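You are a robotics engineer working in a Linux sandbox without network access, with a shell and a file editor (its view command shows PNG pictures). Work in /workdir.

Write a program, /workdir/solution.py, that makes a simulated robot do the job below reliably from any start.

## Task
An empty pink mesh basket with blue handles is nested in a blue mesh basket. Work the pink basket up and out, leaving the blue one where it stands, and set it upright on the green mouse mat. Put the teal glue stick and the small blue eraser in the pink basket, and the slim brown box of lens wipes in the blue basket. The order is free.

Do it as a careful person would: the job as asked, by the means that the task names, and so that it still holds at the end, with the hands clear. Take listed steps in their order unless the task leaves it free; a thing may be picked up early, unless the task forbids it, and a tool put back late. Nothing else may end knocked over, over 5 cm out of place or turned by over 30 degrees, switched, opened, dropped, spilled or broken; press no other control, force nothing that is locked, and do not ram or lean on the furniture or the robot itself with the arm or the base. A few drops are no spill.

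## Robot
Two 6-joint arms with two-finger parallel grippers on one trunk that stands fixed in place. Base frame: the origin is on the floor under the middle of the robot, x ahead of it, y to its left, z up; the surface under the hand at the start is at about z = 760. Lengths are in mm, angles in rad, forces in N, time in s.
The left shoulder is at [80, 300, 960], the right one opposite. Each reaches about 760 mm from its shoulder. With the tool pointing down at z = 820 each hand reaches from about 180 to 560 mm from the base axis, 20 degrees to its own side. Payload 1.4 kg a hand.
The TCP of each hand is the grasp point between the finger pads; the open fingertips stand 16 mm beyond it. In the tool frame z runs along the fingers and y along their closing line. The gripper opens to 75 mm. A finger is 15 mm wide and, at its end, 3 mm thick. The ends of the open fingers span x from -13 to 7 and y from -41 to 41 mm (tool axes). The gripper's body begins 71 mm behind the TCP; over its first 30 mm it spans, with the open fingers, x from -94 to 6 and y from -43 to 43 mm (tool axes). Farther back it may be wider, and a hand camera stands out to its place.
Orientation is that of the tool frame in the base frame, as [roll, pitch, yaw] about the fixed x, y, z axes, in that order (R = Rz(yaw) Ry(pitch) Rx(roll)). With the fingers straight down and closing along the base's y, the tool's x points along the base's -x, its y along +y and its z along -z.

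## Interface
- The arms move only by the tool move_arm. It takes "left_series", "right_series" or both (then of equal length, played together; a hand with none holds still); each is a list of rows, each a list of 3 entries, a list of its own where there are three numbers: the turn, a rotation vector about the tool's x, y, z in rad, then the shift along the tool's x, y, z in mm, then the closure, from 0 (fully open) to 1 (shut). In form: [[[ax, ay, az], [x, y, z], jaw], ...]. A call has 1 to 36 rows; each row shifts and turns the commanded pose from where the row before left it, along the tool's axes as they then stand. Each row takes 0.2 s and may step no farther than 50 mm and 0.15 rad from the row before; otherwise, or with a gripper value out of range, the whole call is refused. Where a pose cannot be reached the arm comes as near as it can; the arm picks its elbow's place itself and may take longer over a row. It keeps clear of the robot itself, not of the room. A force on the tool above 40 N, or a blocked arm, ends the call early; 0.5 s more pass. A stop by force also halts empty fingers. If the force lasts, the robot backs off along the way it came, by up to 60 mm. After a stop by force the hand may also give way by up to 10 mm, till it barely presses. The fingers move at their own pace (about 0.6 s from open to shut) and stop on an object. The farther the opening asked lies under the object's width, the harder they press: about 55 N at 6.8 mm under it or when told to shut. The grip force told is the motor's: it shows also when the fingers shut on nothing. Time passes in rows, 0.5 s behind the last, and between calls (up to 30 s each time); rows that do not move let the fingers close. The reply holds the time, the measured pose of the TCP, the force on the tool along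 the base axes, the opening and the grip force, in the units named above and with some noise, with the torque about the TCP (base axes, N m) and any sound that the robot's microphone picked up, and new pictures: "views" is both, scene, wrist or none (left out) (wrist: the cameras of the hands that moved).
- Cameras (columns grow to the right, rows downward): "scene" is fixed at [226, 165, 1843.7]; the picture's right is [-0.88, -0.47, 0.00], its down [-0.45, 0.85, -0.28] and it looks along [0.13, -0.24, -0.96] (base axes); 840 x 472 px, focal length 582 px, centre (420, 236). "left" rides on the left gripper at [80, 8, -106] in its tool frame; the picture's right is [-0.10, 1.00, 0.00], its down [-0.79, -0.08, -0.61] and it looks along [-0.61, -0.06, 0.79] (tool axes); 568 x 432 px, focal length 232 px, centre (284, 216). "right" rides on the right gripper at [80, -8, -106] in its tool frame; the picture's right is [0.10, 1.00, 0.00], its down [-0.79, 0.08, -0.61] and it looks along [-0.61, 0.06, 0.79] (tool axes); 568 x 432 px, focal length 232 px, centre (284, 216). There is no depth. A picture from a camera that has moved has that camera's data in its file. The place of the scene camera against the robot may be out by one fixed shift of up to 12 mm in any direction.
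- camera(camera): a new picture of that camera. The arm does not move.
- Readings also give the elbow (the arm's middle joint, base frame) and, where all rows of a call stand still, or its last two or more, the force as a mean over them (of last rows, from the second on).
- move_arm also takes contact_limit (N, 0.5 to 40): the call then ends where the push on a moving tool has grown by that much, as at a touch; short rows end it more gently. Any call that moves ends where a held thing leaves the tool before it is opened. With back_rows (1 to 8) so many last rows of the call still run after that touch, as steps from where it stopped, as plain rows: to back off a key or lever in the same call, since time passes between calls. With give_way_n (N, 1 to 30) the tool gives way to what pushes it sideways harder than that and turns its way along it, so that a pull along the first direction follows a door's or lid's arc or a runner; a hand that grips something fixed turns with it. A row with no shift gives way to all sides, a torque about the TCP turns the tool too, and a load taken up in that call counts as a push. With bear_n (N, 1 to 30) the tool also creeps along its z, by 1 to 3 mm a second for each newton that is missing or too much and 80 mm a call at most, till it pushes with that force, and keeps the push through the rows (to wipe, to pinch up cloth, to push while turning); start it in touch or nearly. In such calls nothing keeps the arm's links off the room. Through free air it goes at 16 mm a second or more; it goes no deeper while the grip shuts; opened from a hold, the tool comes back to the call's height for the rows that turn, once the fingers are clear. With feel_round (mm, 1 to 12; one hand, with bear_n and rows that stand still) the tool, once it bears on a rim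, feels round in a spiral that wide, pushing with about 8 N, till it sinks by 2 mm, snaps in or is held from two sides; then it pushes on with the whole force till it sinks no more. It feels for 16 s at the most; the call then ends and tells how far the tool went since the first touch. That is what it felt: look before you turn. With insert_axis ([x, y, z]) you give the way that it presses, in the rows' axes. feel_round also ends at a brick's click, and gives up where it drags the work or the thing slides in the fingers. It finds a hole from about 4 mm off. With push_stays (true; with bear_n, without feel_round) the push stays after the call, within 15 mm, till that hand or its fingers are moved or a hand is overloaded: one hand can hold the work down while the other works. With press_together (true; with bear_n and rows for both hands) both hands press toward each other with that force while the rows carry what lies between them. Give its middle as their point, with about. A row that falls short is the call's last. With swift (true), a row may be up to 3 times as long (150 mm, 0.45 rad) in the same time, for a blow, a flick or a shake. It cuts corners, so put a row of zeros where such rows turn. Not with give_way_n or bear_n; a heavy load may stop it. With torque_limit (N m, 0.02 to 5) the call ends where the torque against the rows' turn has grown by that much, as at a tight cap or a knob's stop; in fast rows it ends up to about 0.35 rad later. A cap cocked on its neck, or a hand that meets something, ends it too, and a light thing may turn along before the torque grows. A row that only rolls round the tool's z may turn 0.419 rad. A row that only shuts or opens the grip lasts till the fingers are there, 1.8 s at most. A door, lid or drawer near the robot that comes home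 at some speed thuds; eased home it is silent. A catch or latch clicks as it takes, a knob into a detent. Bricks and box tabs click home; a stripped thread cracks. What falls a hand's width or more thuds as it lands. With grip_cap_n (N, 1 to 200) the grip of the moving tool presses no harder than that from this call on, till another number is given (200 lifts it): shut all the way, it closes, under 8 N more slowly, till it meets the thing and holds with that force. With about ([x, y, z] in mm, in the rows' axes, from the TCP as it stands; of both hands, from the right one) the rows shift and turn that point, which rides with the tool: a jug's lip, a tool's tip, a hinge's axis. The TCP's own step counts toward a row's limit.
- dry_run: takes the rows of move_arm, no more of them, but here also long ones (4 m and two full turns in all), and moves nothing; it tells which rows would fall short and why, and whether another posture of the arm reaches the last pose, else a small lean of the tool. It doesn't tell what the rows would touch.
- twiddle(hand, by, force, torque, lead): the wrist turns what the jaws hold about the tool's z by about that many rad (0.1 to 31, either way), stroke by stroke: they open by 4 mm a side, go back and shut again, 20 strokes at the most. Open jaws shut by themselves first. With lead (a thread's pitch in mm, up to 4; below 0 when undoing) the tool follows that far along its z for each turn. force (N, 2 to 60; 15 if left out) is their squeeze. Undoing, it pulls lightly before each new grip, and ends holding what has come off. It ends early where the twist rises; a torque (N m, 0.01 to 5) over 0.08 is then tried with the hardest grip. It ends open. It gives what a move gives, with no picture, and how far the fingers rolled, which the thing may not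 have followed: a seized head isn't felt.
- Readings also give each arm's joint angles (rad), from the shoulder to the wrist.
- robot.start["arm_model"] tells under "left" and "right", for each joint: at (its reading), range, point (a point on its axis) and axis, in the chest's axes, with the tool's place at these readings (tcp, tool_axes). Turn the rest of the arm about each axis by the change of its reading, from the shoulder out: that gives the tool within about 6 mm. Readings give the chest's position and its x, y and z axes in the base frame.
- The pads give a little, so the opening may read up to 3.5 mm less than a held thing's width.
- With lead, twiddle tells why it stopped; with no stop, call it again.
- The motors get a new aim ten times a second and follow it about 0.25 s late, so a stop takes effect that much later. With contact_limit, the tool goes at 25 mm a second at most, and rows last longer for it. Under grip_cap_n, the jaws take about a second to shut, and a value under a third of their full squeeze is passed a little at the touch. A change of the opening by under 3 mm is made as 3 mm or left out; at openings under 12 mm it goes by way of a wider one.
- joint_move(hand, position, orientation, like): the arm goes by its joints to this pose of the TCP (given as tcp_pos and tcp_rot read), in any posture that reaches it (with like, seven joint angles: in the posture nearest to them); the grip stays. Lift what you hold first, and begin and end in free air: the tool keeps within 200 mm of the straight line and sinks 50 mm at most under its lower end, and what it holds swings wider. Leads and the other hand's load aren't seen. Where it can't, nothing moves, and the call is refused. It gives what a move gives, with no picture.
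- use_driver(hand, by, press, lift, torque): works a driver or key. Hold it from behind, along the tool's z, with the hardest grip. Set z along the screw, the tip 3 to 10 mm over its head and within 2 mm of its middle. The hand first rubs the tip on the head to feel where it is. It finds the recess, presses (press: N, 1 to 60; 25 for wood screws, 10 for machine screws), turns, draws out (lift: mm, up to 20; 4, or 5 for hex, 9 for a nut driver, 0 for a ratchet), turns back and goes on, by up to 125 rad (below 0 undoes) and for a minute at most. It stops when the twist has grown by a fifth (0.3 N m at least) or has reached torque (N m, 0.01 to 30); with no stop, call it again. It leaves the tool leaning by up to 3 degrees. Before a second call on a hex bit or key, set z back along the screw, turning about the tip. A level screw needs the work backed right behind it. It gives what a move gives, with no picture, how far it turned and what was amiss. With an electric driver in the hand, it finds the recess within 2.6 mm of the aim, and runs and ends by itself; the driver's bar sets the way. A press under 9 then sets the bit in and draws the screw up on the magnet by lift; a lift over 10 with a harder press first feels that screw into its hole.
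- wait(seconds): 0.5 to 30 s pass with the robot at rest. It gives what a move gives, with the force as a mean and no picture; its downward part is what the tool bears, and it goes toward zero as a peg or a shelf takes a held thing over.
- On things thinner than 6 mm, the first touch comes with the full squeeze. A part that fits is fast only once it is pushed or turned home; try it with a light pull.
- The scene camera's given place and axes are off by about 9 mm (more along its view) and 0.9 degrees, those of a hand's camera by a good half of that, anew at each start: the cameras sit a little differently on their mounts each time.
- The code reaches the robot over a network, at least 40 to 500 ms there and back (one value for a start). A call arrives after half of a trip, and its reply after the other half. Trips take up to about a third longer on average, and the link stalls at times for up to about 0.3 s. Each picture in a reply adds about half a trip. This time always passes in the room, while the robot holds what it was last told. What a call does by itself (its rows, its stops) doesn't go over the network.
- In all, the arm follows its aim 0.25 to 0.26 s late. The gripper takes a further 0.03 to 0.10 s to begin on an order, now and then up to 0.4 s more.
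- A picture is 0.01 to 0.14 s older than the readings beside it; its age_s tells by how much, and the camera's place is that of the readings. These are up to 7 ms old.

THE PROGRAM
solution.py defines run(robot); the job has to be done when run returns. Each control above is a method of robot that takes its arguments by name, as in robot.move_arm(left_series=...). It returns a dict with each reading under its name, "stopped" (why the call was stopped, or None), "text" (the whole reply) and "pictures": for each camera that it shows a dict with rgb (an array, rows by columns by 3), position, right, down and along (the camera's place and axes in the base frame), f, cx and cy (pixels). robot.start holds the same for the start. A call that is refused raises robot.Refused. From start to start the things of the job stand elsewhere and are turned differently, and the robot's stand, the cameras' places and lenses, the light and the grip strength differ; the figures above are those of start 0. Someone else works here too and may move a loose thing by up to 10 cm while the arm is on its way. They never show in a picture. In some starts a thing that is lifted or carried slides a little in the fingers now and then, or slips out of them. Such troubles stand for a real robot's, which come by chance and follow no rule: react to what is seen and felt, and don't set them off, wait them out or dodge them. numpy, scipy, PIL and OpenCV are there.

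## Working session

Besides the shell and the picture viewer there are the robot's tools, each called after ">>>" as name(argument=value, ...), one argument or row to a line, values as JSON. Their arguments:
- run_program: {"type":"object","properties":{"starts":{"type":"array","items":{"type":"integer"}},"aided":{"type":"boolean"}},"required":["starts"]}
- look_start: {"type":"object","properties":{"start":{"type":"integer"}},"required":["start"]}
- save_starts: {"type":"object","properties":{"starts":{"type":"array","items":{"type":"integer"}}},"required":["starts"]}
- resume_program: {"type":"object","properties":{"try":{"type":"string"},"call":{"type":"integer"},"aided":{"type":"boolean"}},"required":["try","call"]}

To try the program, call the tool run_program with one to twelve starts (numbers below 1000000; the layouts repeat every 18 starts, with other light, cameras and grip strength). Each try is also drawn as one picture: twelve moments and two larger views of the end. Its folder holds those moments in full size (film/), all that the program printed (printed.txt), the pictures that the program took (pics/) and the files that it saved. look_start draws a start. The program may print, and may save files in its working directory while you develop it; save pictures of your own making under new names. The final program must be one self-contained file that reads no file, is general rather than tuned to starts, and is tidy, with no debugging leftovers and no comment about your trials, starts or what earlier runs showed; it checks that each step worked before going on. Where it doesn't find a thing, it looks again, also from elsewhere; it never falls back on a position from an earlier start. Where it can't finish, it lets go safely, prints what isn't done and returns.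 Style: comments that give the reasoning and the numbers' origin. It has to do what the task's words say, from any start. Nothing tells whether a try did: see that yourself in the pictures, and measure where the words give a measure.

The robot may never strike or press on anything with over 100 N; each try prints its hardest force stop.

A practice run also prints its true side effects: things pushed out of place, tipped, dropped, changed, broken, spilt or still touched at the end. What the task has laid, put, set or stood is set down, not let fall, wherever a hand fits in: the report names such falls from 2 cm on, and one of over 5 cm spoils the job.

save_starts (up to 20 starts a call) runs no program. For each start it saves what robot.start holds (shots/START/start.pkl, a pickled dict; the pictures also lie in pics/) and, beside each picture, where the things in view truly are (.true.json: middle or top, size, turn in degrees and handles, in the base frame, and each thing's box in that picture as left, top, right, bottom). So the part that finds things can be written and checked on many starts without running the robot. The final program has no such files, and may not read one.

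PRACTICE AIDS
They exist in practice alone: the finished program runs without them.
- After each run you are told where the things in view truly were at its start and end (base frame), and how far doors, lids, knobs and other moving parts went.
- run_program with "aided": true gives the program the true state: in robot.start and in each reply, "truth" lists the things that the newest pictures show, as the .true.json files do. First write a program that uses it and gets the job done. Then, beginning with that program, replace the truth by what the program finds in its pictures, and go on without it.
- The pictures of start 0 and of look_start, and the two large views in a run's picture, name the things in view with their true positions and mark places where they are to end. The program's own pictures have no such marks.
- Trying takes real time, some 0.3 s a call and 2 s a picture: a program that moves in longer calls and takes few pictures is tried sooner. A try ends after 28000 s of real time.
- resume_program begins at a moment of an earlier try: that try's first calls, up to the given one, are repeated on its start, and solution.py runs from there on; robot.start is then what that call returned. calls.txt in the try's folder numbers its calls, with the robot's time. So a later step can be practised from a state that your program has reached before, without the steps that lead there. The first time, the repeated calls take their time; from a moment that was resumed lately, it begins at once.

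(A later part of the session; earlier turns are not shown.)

View /workdir/runs/022_start1011/film.png

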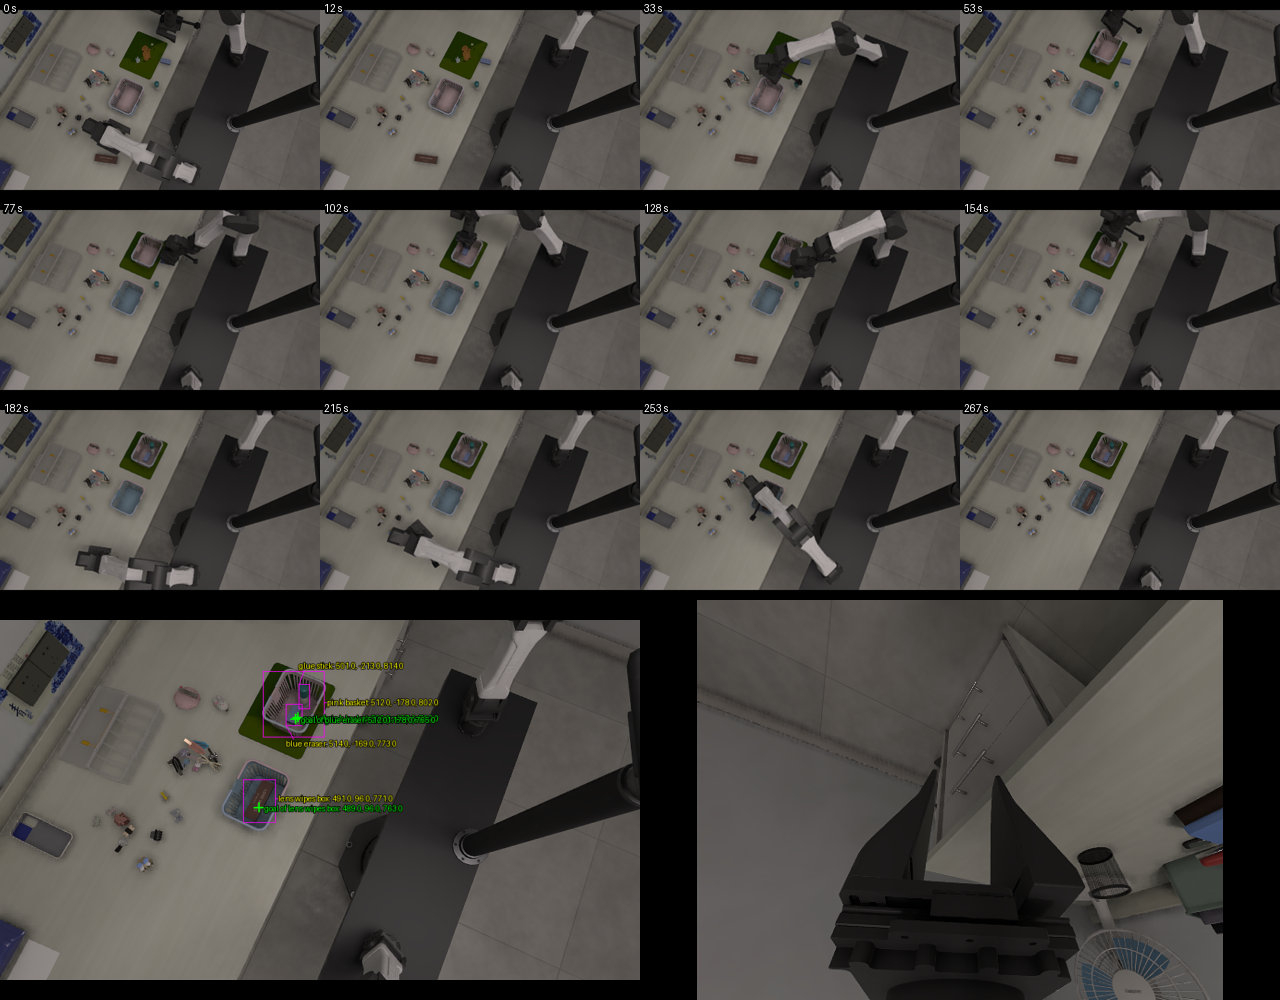

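>>> run_program(
  starts=[1017,1018,1019,1020,1021,1022,1023,1024,1025],
)

```text
start 1017: the program ran to its end; ended at 219 s after 91 calls; force stops 0; side effects: none; picture: runs/023_start1017/film.png
truly, at the start (base frame, mm): pink basket middle [440.0, 50.0, 839.0], turned -90.0 degrees; green mouse mat top [459.0, -237.0, 762.0], turned -88.0 degrees; glue stick middle [431.0, -74.0, 808.0], turned 13.0 degrees; pink basket top [440.0, 50.0, 803.0], turned -90.0 degrees; blue eraser middle [331.0, -105.0, 768.0], turned -137.0 degrees; lens wipes box middle [442.0, 209.0, 768.0], turned -131.0 degrees; blue basket top [440.0, 50.0, 763.0], turned -90.0 degrees; green mouse mat middle [490.0, -230.0, 761.0], turned -90.0 degrees; pink basket left handle middle [440.0, 111.0, 881.0], turned to -0.0 degrees (shut 0.0, open 100.0); blue basket left handle middle [440.0, 111.0, 842.0], turned to -0.0 degrees (shut 0.0, open 100.0); blue butterfly claw hair clip jaw middle [635.0, 322.0, 781.0], turned to -0.0 degrees (shut 0.0, open 52.0); blue butterfly claw hair clip middle [635.0, 322.0, 767.0], turned -115.0 degrees; blue basket middle [440.0, 50.0, 799.0], turned -90.0 degrees; black claw hair clip jaw middle [648.0, 244.0, 774.0], turned to -0.0 degrees (shut 0.0, open 52.0); black claw hair clip middle [646.0, 244.0, 765.0], turned -70.0 degrees; blue bow hair clip middle [624.0, 174.0, 767.0], turned -32.0 degrees
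truly, at the end (base frame, mm): pink basket middle [465.0, -228.0, 802.0], turned -90.0 degrees; green mouse mat top [459.0, -237.0, 762.0], turned -88.0 degrees; glue stick middle [458.0, -209.0, 814.0], turned -5.0 degrees; blue eraser middle [455.0, -250.0, 773.0], turned -90.0 degrees; lens wipes box middle [430.0, 49.0, 771.0], turned 90.0 degrees; blue basket top [439.0, 46.0, 763.0], turned -90.0 degrees; pink basket right handle middle [465.0, -288.0, 844.0], turned to -0.0 degrees (shut 0.0, open 100.0)
truly, parts that move: pink basket left handle turns from 0 (shut) to 100 (open) degrees: -0 at the start, -0 to -0 on the way, -0 at the end; blue basket left handle turns from 0 (shut) to 100 (open) degrees: -0 at the start, -0 to -0 on the way, -0 at the end; blue butterfly claw hair clip jaw turns from 0 (shut) to 52 (open) degrees: -0 at the start, -0 to -0 on the way, -0 at the end; black claw hair clip jaw turns from 0 (shut) to 52 (open) degrees: -0 at the start, -0 to -0 on the way, -0 at the end; blue bow hair clip jaw turns from 0 (shut) to 24 (open) degrees: -0 at the start, -0 to -0 on the way, -0 at the end; pink basket right handle turns from 0 (shut) to 100 (open) degrees: -0 at the start, -0 to -0 on the way, -0 at the end; blue basket right handle turns from 0 (shut) to 100 (open) degrees: -0 at the start, -0 to -0 on the way, -0 at the end; cream spotted bow hair clip jaw turns from 0 (shut) to 24 (open) degrees: -0 at the start, -0 to -0 on the way, -0 at the end
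Setback: the box of lens wipes slipped out of the fingers.

start 1018: the program ran to its end; ended at 234 s after 98 calls; force stops 0; side effects: none; picture: runs/023_start1018/film.png
truly, at the start (base frame, mm): pink basket middle [490.0, 100.0, 839.0], turned -90.0 degrees; green mouse mat top [509.0, -187.0, 762.0], turned -88.0 degrees; glue stick middle [352.0, 18.0, 808.0], turned 167.0 degrees; pink basket top [490.0, 100.0, 803.0], turned -90.0 degrees; blue eraser middle [382.0, -272.0, 768.0], turned -56.0 degrees; lens wipes box middle [382.0, 326.0, 768.0], turned -145.0 degrees; blue basket top [490.0, 100.0, 763.0], turned -90.0 degrees; pink basket left handle middle [490.0, 161.0, 881.0], turned to -0.0 degrees (shut 0.0, open 100.0); blue basket left handle middle [490.0, 161.0, 842.0], turned to -0.0 degrees (shut 0.0, open 100.0); green mouse mat middle [540.0, -180.0, 761.0], turned -90.0 degrees; blue basket middle [490.0, 100.0, 799.0], turned -90.0 degrees; pink basket right handle middle [490.0, 39.0, 881.0], turned to -0.0 degrees (shut 0.0, open 100.0); blue basket right handle middle [490.0, 39.0, 842.0], turned to -0.0 degrees (shut 0.0, open 100.0); blue bow hair clip middle [674.0, 224.0, 767.0], turned -32.0 degrees; blue butterfly claw hair clip jaw middle [685.0, 372.0, 781.0], turned to -0.0 degrees (shut 0.0, open 52.0); blue butterfly claw hair clip middle [685.0, 372.0, 767.0], turned -115.0 degrees
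truly, at the end (base frame, mm): pink basket middle [516.0, -180.0, 802.0], turned -89.0 degrees; green mouse mat top [509.0, -187.0, 762.0], turned -88.0 degrees; glue stick middle [507.0, -161.0, 814.0], turned 155.0 degrees; blue eraser middle [512.0, -204.0, 773.0], turned -90.0 degrees; lens wipes box middle [489.0, 97.0, 771.0], turned 89.0 degrees; blue basket top [489.0, 95.0, 763.0], turned -90.0 degrees
truly, parts that move: pink basket left handle turns from 0 (shut) to 100 (open) degrees: -0 at the start, -0 to -0 on the way, -0 at the end; blue basket left handle turns from 0 (shut) to 100 (open) degrees: -0 at the start, -0 to -0 on the way, -0 at the end; pink basket right handle turns from 0 (shut) to 100 (open) degrees: -0 at the start, -0 to -0 on the way, -0 at the end; blue basket right handle turns from 0 (shut) to 100 (open) degrees: -0 at the start, -0 to -0 on the way, -0 at the end; blue butterfly claw hair clip jaw turns from 0 (shut) to 52 (open) degrees: -0 at the start, -0 to -0 on the way, -0 at the end; black claw hair clip jaw turns from 0 (shut) to 52 (open) degrees: -0 at the start, -0 to -0 on the way, -0 at the end; cream spotted bow hair clip jaw turns from 0 (shut) to 24 (open) degrees: -0 at the start, -0 to -0 on the way, -0 at the end; pink plush hair clip jaw turns from 0 (shut) to 24 (open) degrees: -0 at the start, -0 to -0 on the way, -0 at the end
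Setback: things lie otherwise than planned round the eraser.

start 1019: the program ran to its end; ended at 252 s after 95 calls; force stops 0; side effects: none; picture: runs/023_start1019/film.png
truly, at the start (base frame, mm): pink basket middle [490.0, 50.0, 839.0], turned -90.0 degrees; green mouse mat top [509.0, -237.0, 762.0], turned -88.0 degrees; glue stick middle [384.0, -191.0, 808.0], turned 56.0 degrees; pink basket top [490.0, 50.0, 803.0], turned -90.0 degrees; blue eraser middle [379.0, -253.0, 768.0], turned 165.0 degrees; lens wipes box middle [513.0, 203.0, 768.0], turned 66.0 degrees; blue basket top [490.0, 50.0, 763.0], turned -90.0 degrees; green mouse mat middle [540.0, -230.0, 761.0], turned -90.0 degrees; pink basket left handle middle [490.0, 111.0, 881.0], turned to -0.0 degrees (shut 0.0, open 100.0); blue basket left handle middle [490.0, 111.0, 842.0], turned to -0.0 degrees (shut 0.0, open 100.0); blue basket middle [490.0, 50.0, 799.0], turned -90.0 degrees; pink basket right handle middle [490.0, -11.0, 881.0], turned to -0.0 degrees (shut 0.0, open 100.0); blue basket right handle middle [490.0, -11.0, 842.0], turned to -0.0 degrees (shut 0.0, open 100.0); blue butterfly claw hair clip jaw middle [685.0, 322.0, 781.0], turned to -0.0 degrees (shut 0.0, open 52.0); blue butterfly claw hair clip middle [685.0, 322.0, 767.0], turned -115.0 degrees; black claw hair clip jaw middle [698.0, 244.0, 774.0], turned to -0.0 degrees (shut 0.0, open 52.0)
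truly, at the end (base frame, mm): pink basket middle [515.0, -229.0, 802.0], turned -90.0 degrees; green mouse mat top [509.0, -237.0, 762.0], turned -88.0 degrees; glue stick middle [501.0, -266.0, 814.0], turned 56.0 degrees; pink basket top [515.0, -229.0, 765.0], turned -90.0 degrees; blue eraser middle [515.0, -219.0, 773.0], turned 179.0 degrees; lens wipes box middle [499.0, 48.0, 771.0], turned -91.0 degrees; blue basket top [489.0, 46.0, 763.0], turned -91.0 degrees
truly, parts that move: pink basket left handle turns from 0 (shut) to 100 (open) degrees: -0 at the start, -0 to -0 on the way, -0 at the end; blue basket left handle turns from 0 (shut) to 100 (open) degrees: -0 at the start, -0 to -0 on the way, -0 at the end; pink basket right handle turns from 0 (shut) to 100 (open) degrees: -0 at the start, -0 to -0 on the way, -0 at the end; blue basket right handle turns from 0 (shut) to 100 (open) degrees: -0 at the start, -0 to -0 on the way, -0 at the end; blue butterfly claw hair clip jaw turns from 0 (shut) to 52 (open) degrees: -0 at the start, -0 to -0 on the way, -0 at the end; black claw hair clip jaw turns from 0 (shut) to 52 (open) degrees: -0 at the start, -0 to -0 on the way, -0 at the end; pink plush hair clip jaw turns from 0 (shut) to 24 (open) degrees: -0 at the start, -0 to -0 on the way, -0 at the end; white plush rabbit hair clip jaw turns from 0 (shut) to 24 (open) degrees: -0 at the start, -0 to -0 on the way, -0 at the end

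start 1020: the program ran to its end; ended at 221 s after 95 calls; force stops 0; side effects: none; picture: runs/023_start1020/film.png
truly, at the start (base frame, mm): pink basket middle [490.0, 50.0, 839.0], turned -90.0 degrees; green mouse mat top [509.0, -237.0, 762.0], turned -88.0 degrees; glue stick middle [428.0, -66.0, 808.0], turned -171.0 degrees; pink basket top [490.0, 50.0, 803.0], turned -90.0 degrees; blue eraser middle [371.0, -177.0, 768.0], turned 67.0 degrees; lens wipes box middle [414.0, 247.0, 768.0], turned -44.0 degrees; blue basket top [490.0, 50.0, 763.0], turned -90.0 degrees; green mouse mat middle [540.0, -230.0, 761.0], turned -90.0 degrees; pink basket left handle middle [490.0, 111.0, 881.0], turned to -0.0 degrees (shut 0.0, open 100.0); blue basket left handle middle [490.0, 111.0, 842.0], turned to -0.0 degrees (shut 0.0, open 100.0); blue basket middle [490.0, 50.0, 799.0], turned -90.0 degrees; pink basket right handle middle [490.0, -11.0, 881.0], turned to -0.0 degrees (shut 0.0, open 100.0); blue basket right handle middle [490.0, -11.0, 842.0], turned to -0.0 degrees (shut 0.0, open 100.0); blue butterfly claw hair clip jaw middle [685.0, 322.0, 781.0], turned to -0.0 degrees (shut 0.0, open 52.0); blue butterfly claw hair clip middle [685.0, 322.0, 767.0], turned -115.0 degrees; black claw hair clip jaw middle [698.0, 244.0, 774.0], turned to -0.0 degrees (shut 0.0, open 52.0)
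truly, at the end (base frame, mm): pink basket middle [520.0, -228.0, 802.0], turned -89.0 degrees; green mouse mat top [509.0, -237.0, 762.0], turned -88.0 degrees; glue stick middle [513.0, -208.0, 814.0], turned -180.0 degrees; pink basket top [520.0, -228.0, 765.0], turned -89.0 degrees; blue eraser middle [524.0, -253.0, 773.0], turned 91.0 degrees; lens wipes box middle [490.0, 47.0, 771.0], turned -90.0 degrees; blue basket top [488.0, 47.0, 763.0], turned -90.0 degrees
truly, parts that move: pink basket left handle turns from 0 (shut) to 100 (open) degrees: -0 at the start, -0 to -0 on the way, -0 at the end; blue basket left handle turns from 0 (shut) to 100 (open) degrees: -0 at the start, -0 to -0 on the way, -0 at the end; pink basket right handle turns from 0 (shut) to 100 (open) degrees: -0 at the start, -0 to -0 on the way, -0 at the end; blue basket right handle turns from 0 (shut) to 100 (open) degrees: -0 at the start, -0 to -0 on the way, -0 at the end; blue butterfly claw hair clip jaw turns from 0 (shut) to 52 (open) degrees: -0 at the start, -0 to -0 on the way, -0 at the end; black claw hair clip jaw turns from 0 (shut) to 52 (open) degrees: -0 at the start, -0 to -0 on the way, -0 at the end; pink plush hair clip jaw turns from 0 (shut) to 24 (open) degrees: -0 at the start, -0 to -0 on the way, -0 at the end; cream spotted bow hair clip jaw turns from 0 (shut) to 24 (open) degrees: -0 at the start, -0 to -0 on the way, -0 at the end

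start 1021: the program ran to its end; ended at 264 s after 97 calls; force stops 0; side effects: none; picture: runs/023_start1021/film.png
truly, at the start (base frame, mm): pink basket middle [490.0, 50.0, 839.0], turned -90.0 degrees; green mouse mat top [509.0, -237.0, 762.0], turned -88.0 degrees; glue stick middle [363.0, -61.0, 808.0], turned -74.0 degrees; pink basket top [490.0, 50.0, 803.0], turned -90.0 degrees; blue eraser middle [389.0, -194.0, 768.0], turned 67.0 degrees; lens wipes box middle [515.0, 296.0, 768.0], turned -96.0 degrees; blue basket top [490.0, 50.0, 763.0], turned -90.0 degrees; green mouse mat middle [540.0, -230.0, 761.0], turned -90.0 degrees; pink basket left handle middle [490.0, 111.0, 881.0], turned to -0.0 degrees (shut 0.0, open 100.0); blue basket left handle middle [490.0, 111.0, 842.0], turned to -0.0 degrees (shut 0.0, open 100.0); blue basket middle [490.0, 50.0, 799.0], turned -90.0 degrees; pink basket right handle middle [490.0, -11.0, 881.0], turned to -0.0 degrees (shut 0.0, open 100.0); blue basket right handle middle [490.0, -11.0, 842.0], turned to -0.0 degrees (shut 0.0, open 100.0); blue butterfly claw hair clip jaw middle [685.0, 322.0, 781.0], turned to -0.0 degrees (shut 0.0, open 52.0); blue butterfly claw hair clip middle [685.0, 322.0, 767.0], turned -115.0 degrees; blue bow hair clip middle [674.0, 174.0, 767.0], turned -32.0 degrees
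truly, at the end (base frame, mm): pink basket middle [517.0, -230.0, 802.0], turned -90.0 degrees; green mouse mat top [509.0, -237.0, 762.0], turned -88.0 degrees; glue stick middle [510.0, -255.0, 814.0], turned -83.0 degrees; pink basket top [517.0, -230.0, 765.0], turned -90.0 degrees; blue eraser middle [520.0, -209.0, 773.0], turned 90.0 degrees; lens wipes box middle [493.0, 54.0, 771.0], turned 90.0 degrees; blue basket top [489.0, 48.0, 763.0], turned -90.0 degrees; pink basket right handle middle [517.0, -290.0, 844.0], turned to -0.0 degrees (shut 0.0, open 100.0)
truly, parts that move: pink basket left handle turns from 0 (shut) to 100 (open) degrees: -0 at the start, -0 to -0 on the way, -0 at the end; blue basket left handle turns from 0 (shut) to 100 (open) degrees: -0 at the start, -0 to -0 on the way, -0 at the end; pink basket right handle turns from 0 (shut) to 100 (open) degrees: -0 at the start, -0 to -0 on the way, -0 at the end; blue basket right handle turns from 0 (shut) to 100 (open) degrees: -0 at the start, -0 to -0 on the way, -0 at the end; blue butterfly claw hair clip jaw turns from 0 (shut) to 52 (open) degrees: -0 at the start, -0 to -0 on the way, -0 at the end; black claw hair clip jaw turns from 0 (shut) to 52 (open) degrees: -0 at the start, -0 to -0 on the way, -0 at the end; pink plush hair clip jaw turns from 0 (shut) to 24 (open) degrees: -0 at the start, -0 to -0 on the way, -0 at the end; silver bow hair clip jaw turns from 0 (shut) to 24 (open) degrees: -0 at the start, -0 to -0 on the way, -0 at the end

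start 1022: the program ran to its end; ended at 229 s after 97 calls; force stops 0; side effects: none; picture: runs/023_start1022/film.png
truly, at the start (base frame, mm): pink basket middle [440.0, 50.0, 839.0], turned -90.0 degrees; green mouse mat top [459.0, -237.0, 762.0], turned -88.0 degrees; glue stick middle [364.0, -174.0, 808.0], turned -25.0 degrees; pink basket top [440.0, 50.0, 803.0], turned -90.0 degrees; blue eraser middle [304.0, -135.0, 768.0], turned -4.0 degrees; lens wipes box middle [401.0, 335.0, 768.0], turned -109.0 degrees; blue basket top [440.0, 50.0, 763.0], turned -90.0 degrees; green mouse mat middle [490.0, -230.0, 761.0], turned -90.0 degrees; pink basket left handle middle [440.0, 111.0, 881.0], turned to -0.0 degrees (shut 0.0, open 100.0); blue basket left handle middle [440.0, 111.0, 842.0], turned to -0.0 degrees (shut 0.0, open 100.0); blue butterfly claw hair clip jaw middle [635.0, 322.0, 781.0], turned to -0.0 degrees (shut 0.0, open 52.0); blue butterfly claw hair clip middle [635.0, 322.0, 767.0], turned -115.0 degrees; blue basket middle [440.0, 50.0, 799.0], turned -90.0 degrees; black claw hair clip jaw middle [648.0, 244.0, 774.0], turned to -0.0 degrees (shut 0.0, open 52.0); black claw hair clip middle [646.0, 244.0, 765.0], turned -70.0 degrees; blue bow hair clip middle [624.0, 174.0, 767.0], turned -32.0 degrees
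truly, at the end (base frame, mm): pink basket middle [479.0, -229.0, 802.0], turned -89.0 degrees; green mouse mat top [459.0, -237.0, 762.0], turned -88.0 degrees; glue stick middle [470.0, -201.0, 814.0], turned -18.0 degrees; pink basket top [479.0, -229.0, 765.0], turned -89.0 degrees; blue eraser middle [488.0, -257.0, 773.0], turned 1.0 degrees; lens wipes box middle [441.0, 49.0, 771.0], turned 89.0 degrees; blue basket top [439.0, 48.0, 763.0], turned -90.0 degrees; pink basket right handle middle [479.0, -290.0, 844.0], turned to -0.0 degrees (shut 0.0, open 100.0)
truly, parts that move: pink basket left handle turns from 0 (shut) to 100 (open) degrees: -0 at the start, -0 to -0 on the way, -0 at the end; blue basket left handle turns from 0 (shut) to 100 (open) degrees: -0 at the start, -0 to -0 on the way, -0 at the end; blue butterfly claw hair clip jaw turns from 0 (shut) to 52 (open) degrees: -0 at the start, -0 to -0 on the way, -0 at the end; black claw hair clip jaw turns from 0 (shut) to 52 (open) degrees: -0 at the start, -0 to -0 on the way, -0 at the end; pink basket right handle turns from 0 (shut) to 100 (open) degrees: -0 at the start, -0 to -0 on the way, -0 at the end; blue basket right handle turns from 0 (shut) to 100 (open) degrees: -0 at the start, -0 to -0 on the way, -0 at the end; cream spotted bow hair clip jaw turns from 0 (shut) to 24 (open) degrees: -0 at the start, -0 to -0 on the way, -0 at the end; pink plush hair clip jaw turns from 0 (shut) to 24 (open) degrees: -0 at the start, -0 to -0 on the way, -0 at the end

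start 1023: the program ran to its end; ended at 238 s after 103 calls; force stops 0; side effects: none; picture: runs/023_start1023/film.png
truly, at the start (base frame, mm): pink basket middle [540.0, 50.0, 839.0], turned -90.0 degrees; green mouse mat top [559.0, -237.0, 762.0], turned -88.0 degrees; glue stick middle [448.0, -46.0, 808.0], turned 1.0 degrees; pink basket top [540.0, 50.0, 803.0], turned -90.0 degrees; blue eraser middle [432.0, -243.0, 768.0], turned 144.0 degrees; lens wipes box middle [472.0, 235.0, 768.0], turned -154.0 degrees; blue basket top [540.0, 50.0, 763.0], turned -90.0 degrees; pink basket left handle middle [540.0, 111.0, 881.0], turned to -0.0 degrees (shut 0.0, open 100.0); green mouse mat middle [590.0, -230.0, 761.0], turned -90.0 degrees; blue basket left handle middle [540.0, 111.0, 842.0], turned to -0.0 degrees (shut 0.0, open 100.0); blue basket middle [540.0, 50.0, 799.0], turned -90.0 degrees; pink basket right handle middle [540.0, -11.0, 881.0], turned to -0.0 degrees (shut 0.0, open 100.0); blue basket right handle middle [540.0, -11.0, 842.0], turned to -0.0 degrees (shut 0.0, open 100.0); blue butterfly claw hair clip jaw middle [735.0, 322.0, 781.0], turned to -0.0 degrees (shut 0.0, open 52.0); blue butterfly claw hair clip middle [735.0, 322.0, 767.0], turned -115.0 degrees; blue bow hair clip middle [724.0, 174.0, 767.0], turned -32.0 degrees
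truly, at the end (base frame, mm): pink basket middle [568.0, -226.0, 802.0], turned -90.0 degrees; green mouse mat top [559.0, -237.0, 762.0], turned -88.0 degrees; glue stick middle [558.0, -203.0, 814.0], turned 2.0 degrees; pink basket top [568.0, -226.0, 765.0], turned -90.0 degrees; blue eraser middle [570.0, -249.0, 773.0], turned 90.0 degrees; lens wipes box middle [539.0, 47.0, 771.0], turned 90.0 degrees; blue basket top [539.0, 46.0, 763.0], turned -90.0 degrees
truly, parts that move: pink basket left handle turns from 0 (shut) to 100 (open) degrees: -0 at the start, -0 to -0 on the way, -0 at the end; blue basket left handle turns from 0 (shut) to 100 (open) degrees: -0 at the start, -0 to -0 on the way, -0 at the end; pink basket right handle turns from 0 (shut) to 100 (open) degrees: -0 at the start, -0 to -0 on the way, -0 at the end; blue basket right handle turns from 0 (shut) to 100 (open) degrees: -0 at the start, -0 to -0 on the way, -0 at the end; blue butterfly claw hair clip jaw turns from 0 (shut) to 52 (open) degrees: -0 at the start, -0 to -0 on the way, -0 at the end; black claw hair clip jaw turns from 0 (shut) to 52 (open) degrees: -0 at the start, -0 to -0 on the way, -0 at the end; pink plush hair clip jaw turns from 0 (shut) to 24 (open) degrees: -0 at the start, -0 to -0 on the way, -0 at the end; cream spotted bow hair clip jaw turns from 0 (shut) to 24 (open) degrees: -0 at the start, -0 to -0 on the way, -0 at the end

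start 1024: the program ran to its end; ended at 226 s after 94 calls; force stops 0; side effects: none; picture: runs/023_start1024/film.png
truly, at the start (base frame, mm): pink basket middle [490.0, 100.0, 839.0], turned -90.0 degrees; green mouse mat top [509.0, -187.0, 762.0], turned -88.0 degrees; glue stick middle [355.0, 59.0, 808.0], turned -40.0 degrees; pink basket top [490.0, 100.0, 803.0], turned -90.0 degrees; blue eraser middle [399.0, -123.0, 768.0], turned 122.0 degrees; lens wipes box middle [462.0, 254.0, 768.0], turned 100.0 degrees; blue basket top [490.0, 100.0, 763.0], turned -90.0 degrees; pink basket left handle middle [490.0, 161.0, 881.0], turned to -0.0 degrees (shut 0.0, open 100.0); blue basket left handle middle [490.0, 161.0, 842.0], turned to -0.0 degrees (shut 0.0, open 100.0); green mouse mat middle [540.0, -180.0, 761.0], turned -90.0 degrees; blue basket middle [490.0, 100.0, 799.0], turned -90.0 degrees; pink basket right handle middle [490.0, 39.0, 881.0], turned to -0.0 degrees (shut 0.0, open 100.0); blue basket right handle middle [490.0, 39.0, 842.0], turned to -0.0 degrees (shut 0.0, open 100.0); blue bow hair clip middle [674.0, 224.0, 767.0], turned -32.0 degrees; blue butterfly claw hair clip jaw middle [685.0, 372.0, 781.0], turned to -0.0 degrees (shut 0.0, open 52.0); black claw hair clip jaw middle [698.0, 294.0, 774.0], turned to -0.0 degrees (shut 0.0, open 52.0)
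truly, at the end (base frame, mm): pink basket middle [521.0, -179.0, 802.0], turned -90.0 degrees; green mouse mat top [509.0, -187.0, 762.0], turned -88.0 degrees; glue stick middle [509.0, -159.0, 814.0], turned -39.0 degrees; pink basket top [521.0, -179.0, 765.0], turned -90.0 degrees; blue eraser middle [525.0, -203.0, 773.0], turned 90.0 degrees; lens wipes box middle [490.0, 95.0, 771.0], turned 89.0 degrees; blue basket top [488.0, 95.0, 763.0], turned -90.0 degrees
truly, parts that move: pink basket left handle turns from 0 (shut) to 100 (open) degrees: -0 at the start, -0 to -0 on the way, -0 at the end; blue basket left handle turns from 0 (shut) to 100 (open) degrees: -0 at the start, -0 to -0 on the way, -0 at the end; pink basket right handle turns from 0 (shut) to 100 (open) degrees: -0 at the start, -0 to -0 on the way, -0 at the end; blue basket right handle turns from 0 (shut) to 100 (open) degrees: -0 at the start, -0 to -0 on the way, -0 at the end; blue butterfly claw hair clip jaw turns from 0 (shut) to 52 (open) degrees: -0 at the start, -0 to -0 on the way, -0 at the end; black claw hair clip jaw turns from 0 (shut) to 52 (open) degrees: -0 at the start, -0 to -0 on the way, -0 at the end; cream spotted bow hair clip jaw turns from 0 (shut) to 24 (open) degrees: -0 at the start, -0 to -0 on the way, -0 at the end; pink plush hair clip jaw turns from 0 (shut) to 24 (open) degrees: -0 at the start, -0 to -0 on the way, -0 at the end

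start 1025: the program ran to its end; ended at 242 s after 97 calls; force stops 0; side effects: none; picture: runs/023_start1025/film.png
truly, at the start (base frame, mm): pink basket middle [490.0, 0.0, 839.0], turned -90.0 degrees; green mouse mat top [509.0, -287.0, 762.0], turned -88.0 degrees; glue stick middle [418.0, -207.0, 808.0], turned -141.0 degrees; pink basket top [490.0, 0.0, 803.0], turned -90.0 degrees; blue eraser middle [411.0, -287.0, 768.0], turned -163.0 degrees; lens wipes box middle [443.0, 255.0, 768.0], turned -154.0 degrees; blue basket top [490.0, 0.0, 763.0], turned -90.0 degrees; green mouse mat middle [540.0, -280.0, 761.0], turned -90.0 degrees; pink basket right handle middle [490.0, -61.0, 881.0], turned to -0.0 degrees (shut 0.0, open 100.0); blue basket right handle middle [490.0, -61.0, 842.0], turned to -0.0 degrees (shut 0.0, open 100.0); pink basket left handle middle [490.0, 61.0, 881.0], turned to -0.0 degrees (shut 0.0, open 100.0); blue basket left handle middle [490.0, 61.0, 842.0], turned to -0.0 degrees (shut 0.0, open 100.0); blue butterfly claw hair clip jaw middle [685.0, 272.0, 781.0], turned to -0.0 degrees (shut 0.0, open 52.0); blue butterfly claw hair clip middle [685.0, 272.0, 767.0], turned -115.0 degrees; blue basket middle [490.0, 0.0, 799.0], turned -90.0 degrees; black claw hair clip jaw middle [698.0, 194.0, 774.0], turned to -0.0 degrees (shut 0.0, open 52.0)
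truly, at the end (base frame, mm): pink basket middle [544.0, -278.0, 802.0], turned -90.0 degrees; green mouse mat top [509.0, -287.0, 762.0], turned -88.0 degrees; glue stick middle [530.0, -309.0, 814.0], turned -148.0 degrees; pink basket top [544.0, -278.0, 765.0], turned -90.0 degrees; blue eraser middle [553.0, -255.0, 773.0], turned 179.0 degrees; lens wipes box middle [485.0, 0.0, 771.0], turned 90.0 degrees; blue basket top [488.0, -1.0, 763.0], turned -90.0 degrees; pink basket right handle middle [544.0, -339.0, 844.0], turned to -0.0 degrees (shut 0.0, open 100.0)
truly, parts that move: pink basket right handle turns from 0 (shut) to 100 (open) degrees: -0 at the start, -0 to -0 on the way, -0 at the end; blue basket right handle turns from 0 (shut) to 100 (open) degrees: -0 at the start, -0 to -0 on the way, -0 at the end; pink basket left handle turns from 0 (shut) to 100 (open) degrees: -0 at the start, -0 to -0 on the way, -0 at the end; blue basket left handle turns from 0 (shut) to 100 (open) degrees: -0 at the start, -0 to -0 on the way, -0 at the end; blue butterfly claw hair clip jaw turns from 0 (shut) to 52 (open) degrees: -0 at the start, -0 to -0 on the way, -0 at the end; black claw hair clip jaw turns from 0 (shut) to 52 (open) degrees: -0 at the start, -0 to -0 on the way, -0 at the end; pink plush hair clip jaw turns from 0 (shut) to 24 (open) degrees: -0 at the start, -0 to -0 on the way, -0 at the end; silver bow hair clip jaw turns from 0 (shut) to 24 (open) degrees: -0 at the start, -0 to -0 on the way, -0 at the end
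```

```bash
cd /workdir && md5sum solution.py final_v1.py && ls runs/023_start1017 runs/023_start1017/film && cat runs/023_start1017/printed.txt && cat runs/023_start1017/calls.txt | tail -40
```

```text
43847db163f66297a3941d9f0c2d723a  solution.py
43847db163f66297a3941d9f0c2d723a  final_v1.py
runs/023_start1017:
calls.txt
film
film.png
pics
printed.txt
solution.py

runs/023_start1017/film:
00_0s.png
01_13s.png
02_27s.png
03_44s.png
04_75s.png
05_92s.png
06_113s.png
07_130s.png
08_155s.png
09_187s.png
10_209s.png
11_219s.png
Setback: the box of lens wipes slipped out of the fingers.
52 125.5 s move_arm
53 125.6 s camera
54 127.6 s move_arm
55 129.8 s move_arm
56 132.4 s move_arm
57 138.4 s move_arm
58 141.3 s move_arm
59 142.4 s move_arm
60 142.5 s camera
61 143.8 s move_arm
62 146.0 s move_arm
63 148.2 s move_arm
64 150.7 s move_arm
65 152.5 s move_arm
66 153.3 s move_arm
67 154.7 s move_arm
68 157.5 s move_arm
69 157.6 s camera
70 164.3 s move_arm
71 170.2 s move_arm
72 171.6 s move_arm
73 171.7 s camera
74 174.0 s move_arm
75 174.1 s camera
76 176.3 s move_arm
77 178.3 s move_arm
78 181.1 s move_arm
79 187.3 s move_arm
80 195.3 s move_arm
81 196.4 s move_arm
82 196.5 s camera
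83 197.8 s move_arm
84 200.1 s move_arm
85 202.3 s move_arm
86 205.9 s move_arm
87 209.3 s move_arm
88 217.2 s move_arm
89 218.0 s move_arm
90 218.1 s camera
91 218.8 s camera
```

View /workdir/runs/023_start1017/film.png

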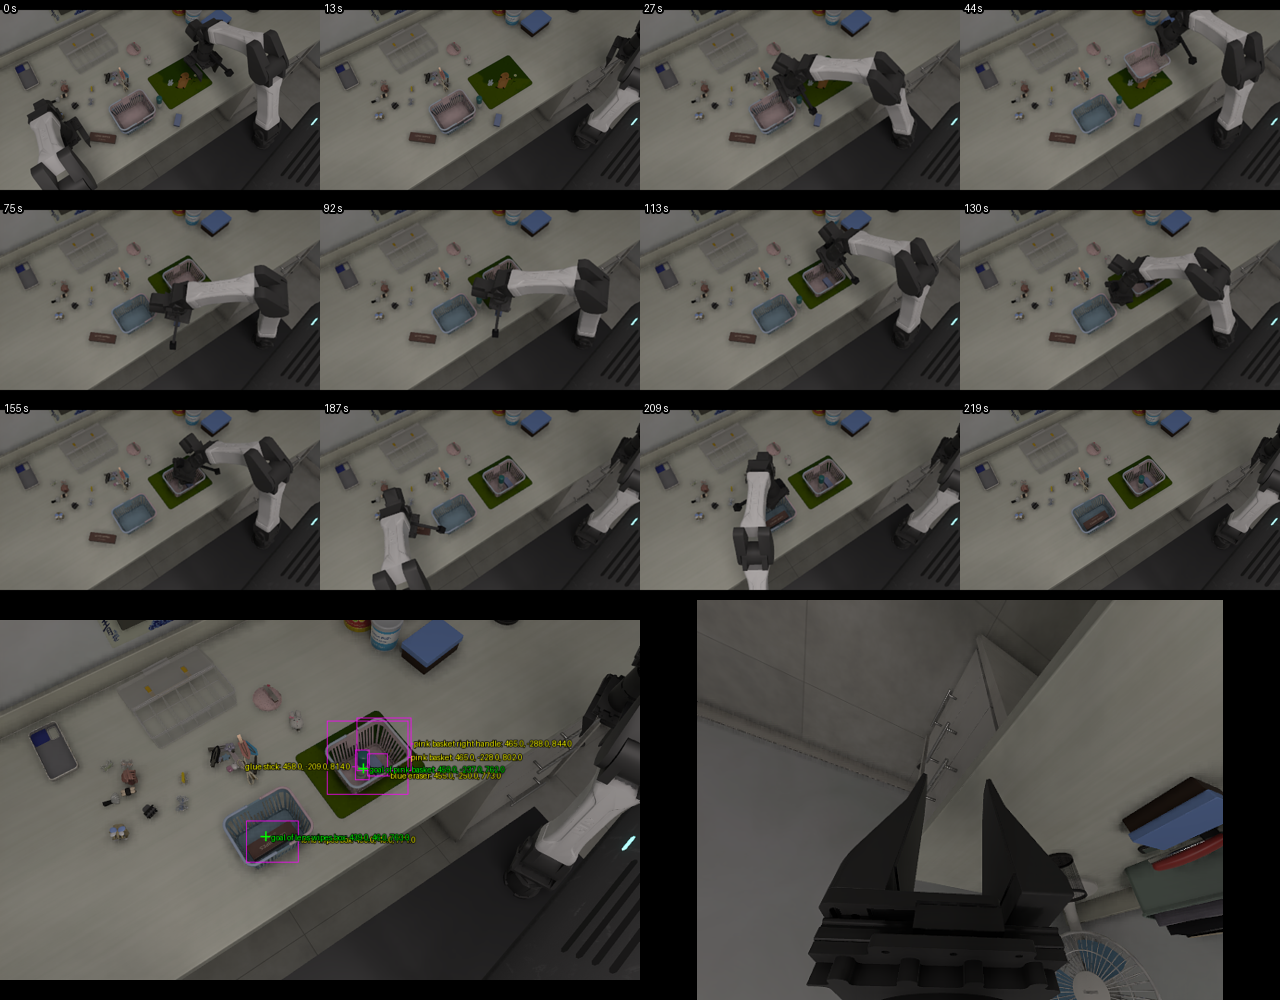

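```bash
cd /workdir && ls runs/023_start1017/pics | tail -12 && grep -n "slipped" solution.py && cat dev/mont.py | head -30 && ls runs | tail -24 && for d in runs/022_* runs/023_*; do echo "== $d: $(wc -l < $d/calls.txt) calls"; cat $d/printed.txt; done
```

```text
089_right.json
089_right.png
094_left.json
094_left.png
097_left.json
097_left.png
105_left.json
105_left.png
115_scene.json
115_scene.png
116_scene.json
116_scene.png
408:            raise Setback(f"the {lost.name} slipped out of the fingers")
1154:            self.blue.nest(self.pink)   # it has slipped back
import sys
from PIL import Image, ImageDraw
def mont(files,out,cols=3,gain=1.6,scale=1.0):
    ims=[Image.open(f).convert('RGB') for f in files]
    ims=[i.resize((int(i.width*scale),int(i.height*scale)),Image.LANCZOS) for i in ims]
    w=max(i.width for i in ims);h=max(i.height for i in ims)
    M=Image.new('RGB',(w*cols,h*((len(ims)+cols-1)//cols)))
    for k,(i,f) in enumerate(zip(ims,files)):
        i=i.point(lambda v:min(255,int(v*gain))); ImageDraw.Draw(i).text((4,4),f.split('/')[-1],fill=(255,255,0)); M.paste(i,(w*(k%cols),h*(k//cols)))
    M.save(out)
if __name__=='__main__':
    mont(sys.argv[4:],'pics/v.png',int(sys.argv[1]),float(sys.argv[2]),float(sys.argv[3]))
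018_start43
018_start44
019_start45
019_start46
019_start48
019_start49
022_start1008
022_start1009
022_start1010
022_start1011
022_start1012
022_start1013
022_start1014
022_start1015
022_start1016
023_start1017
023_start1018
023_start1019
023_start1020
023_start1021
023_start1022
023_start1023
023_start1024
023_start1025
== runs/022_start1008: 98 calls
== runs/022_start1009: 102 calls
== runs/022_start1010: 93 calls
== runs/022_start1011: 117 calls
Setback: the box of lens wipes slipped out of the fingers.
Setback: things lie otherwise than planned round the box of lens wipes.
== runs/022_start1012: 95 calls
== runs/022_start1013: 93 calls
== runs/022_start1014: 104 calls
Setback: things lie otherwise than planned round the eraser.
Setback: things lie otherwise than planned round the eraser.
== runs/022_start1015: 106 calls
Setback: the box of lens wipes slipped out of the fingers.
== runs/022_start1016: 93 calls
== runs/023_start1017: 91 calls
Setback: the box of lens wipes slipped out of the fingers.
== runs/023_start1018: 98 calls
Setback: things lie otherwise than planned round the eraser.
== runs/023_start1019: 95 calls
== runs/023_start1020: 95 calls
== runs/023_start1021: 97 calls
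== runs/023_start1022: 97 calls
== runs/023_start1023: 103 calls
== runs/023_start1024: 94 calls
== runs/023_start1025: 97 calls
```

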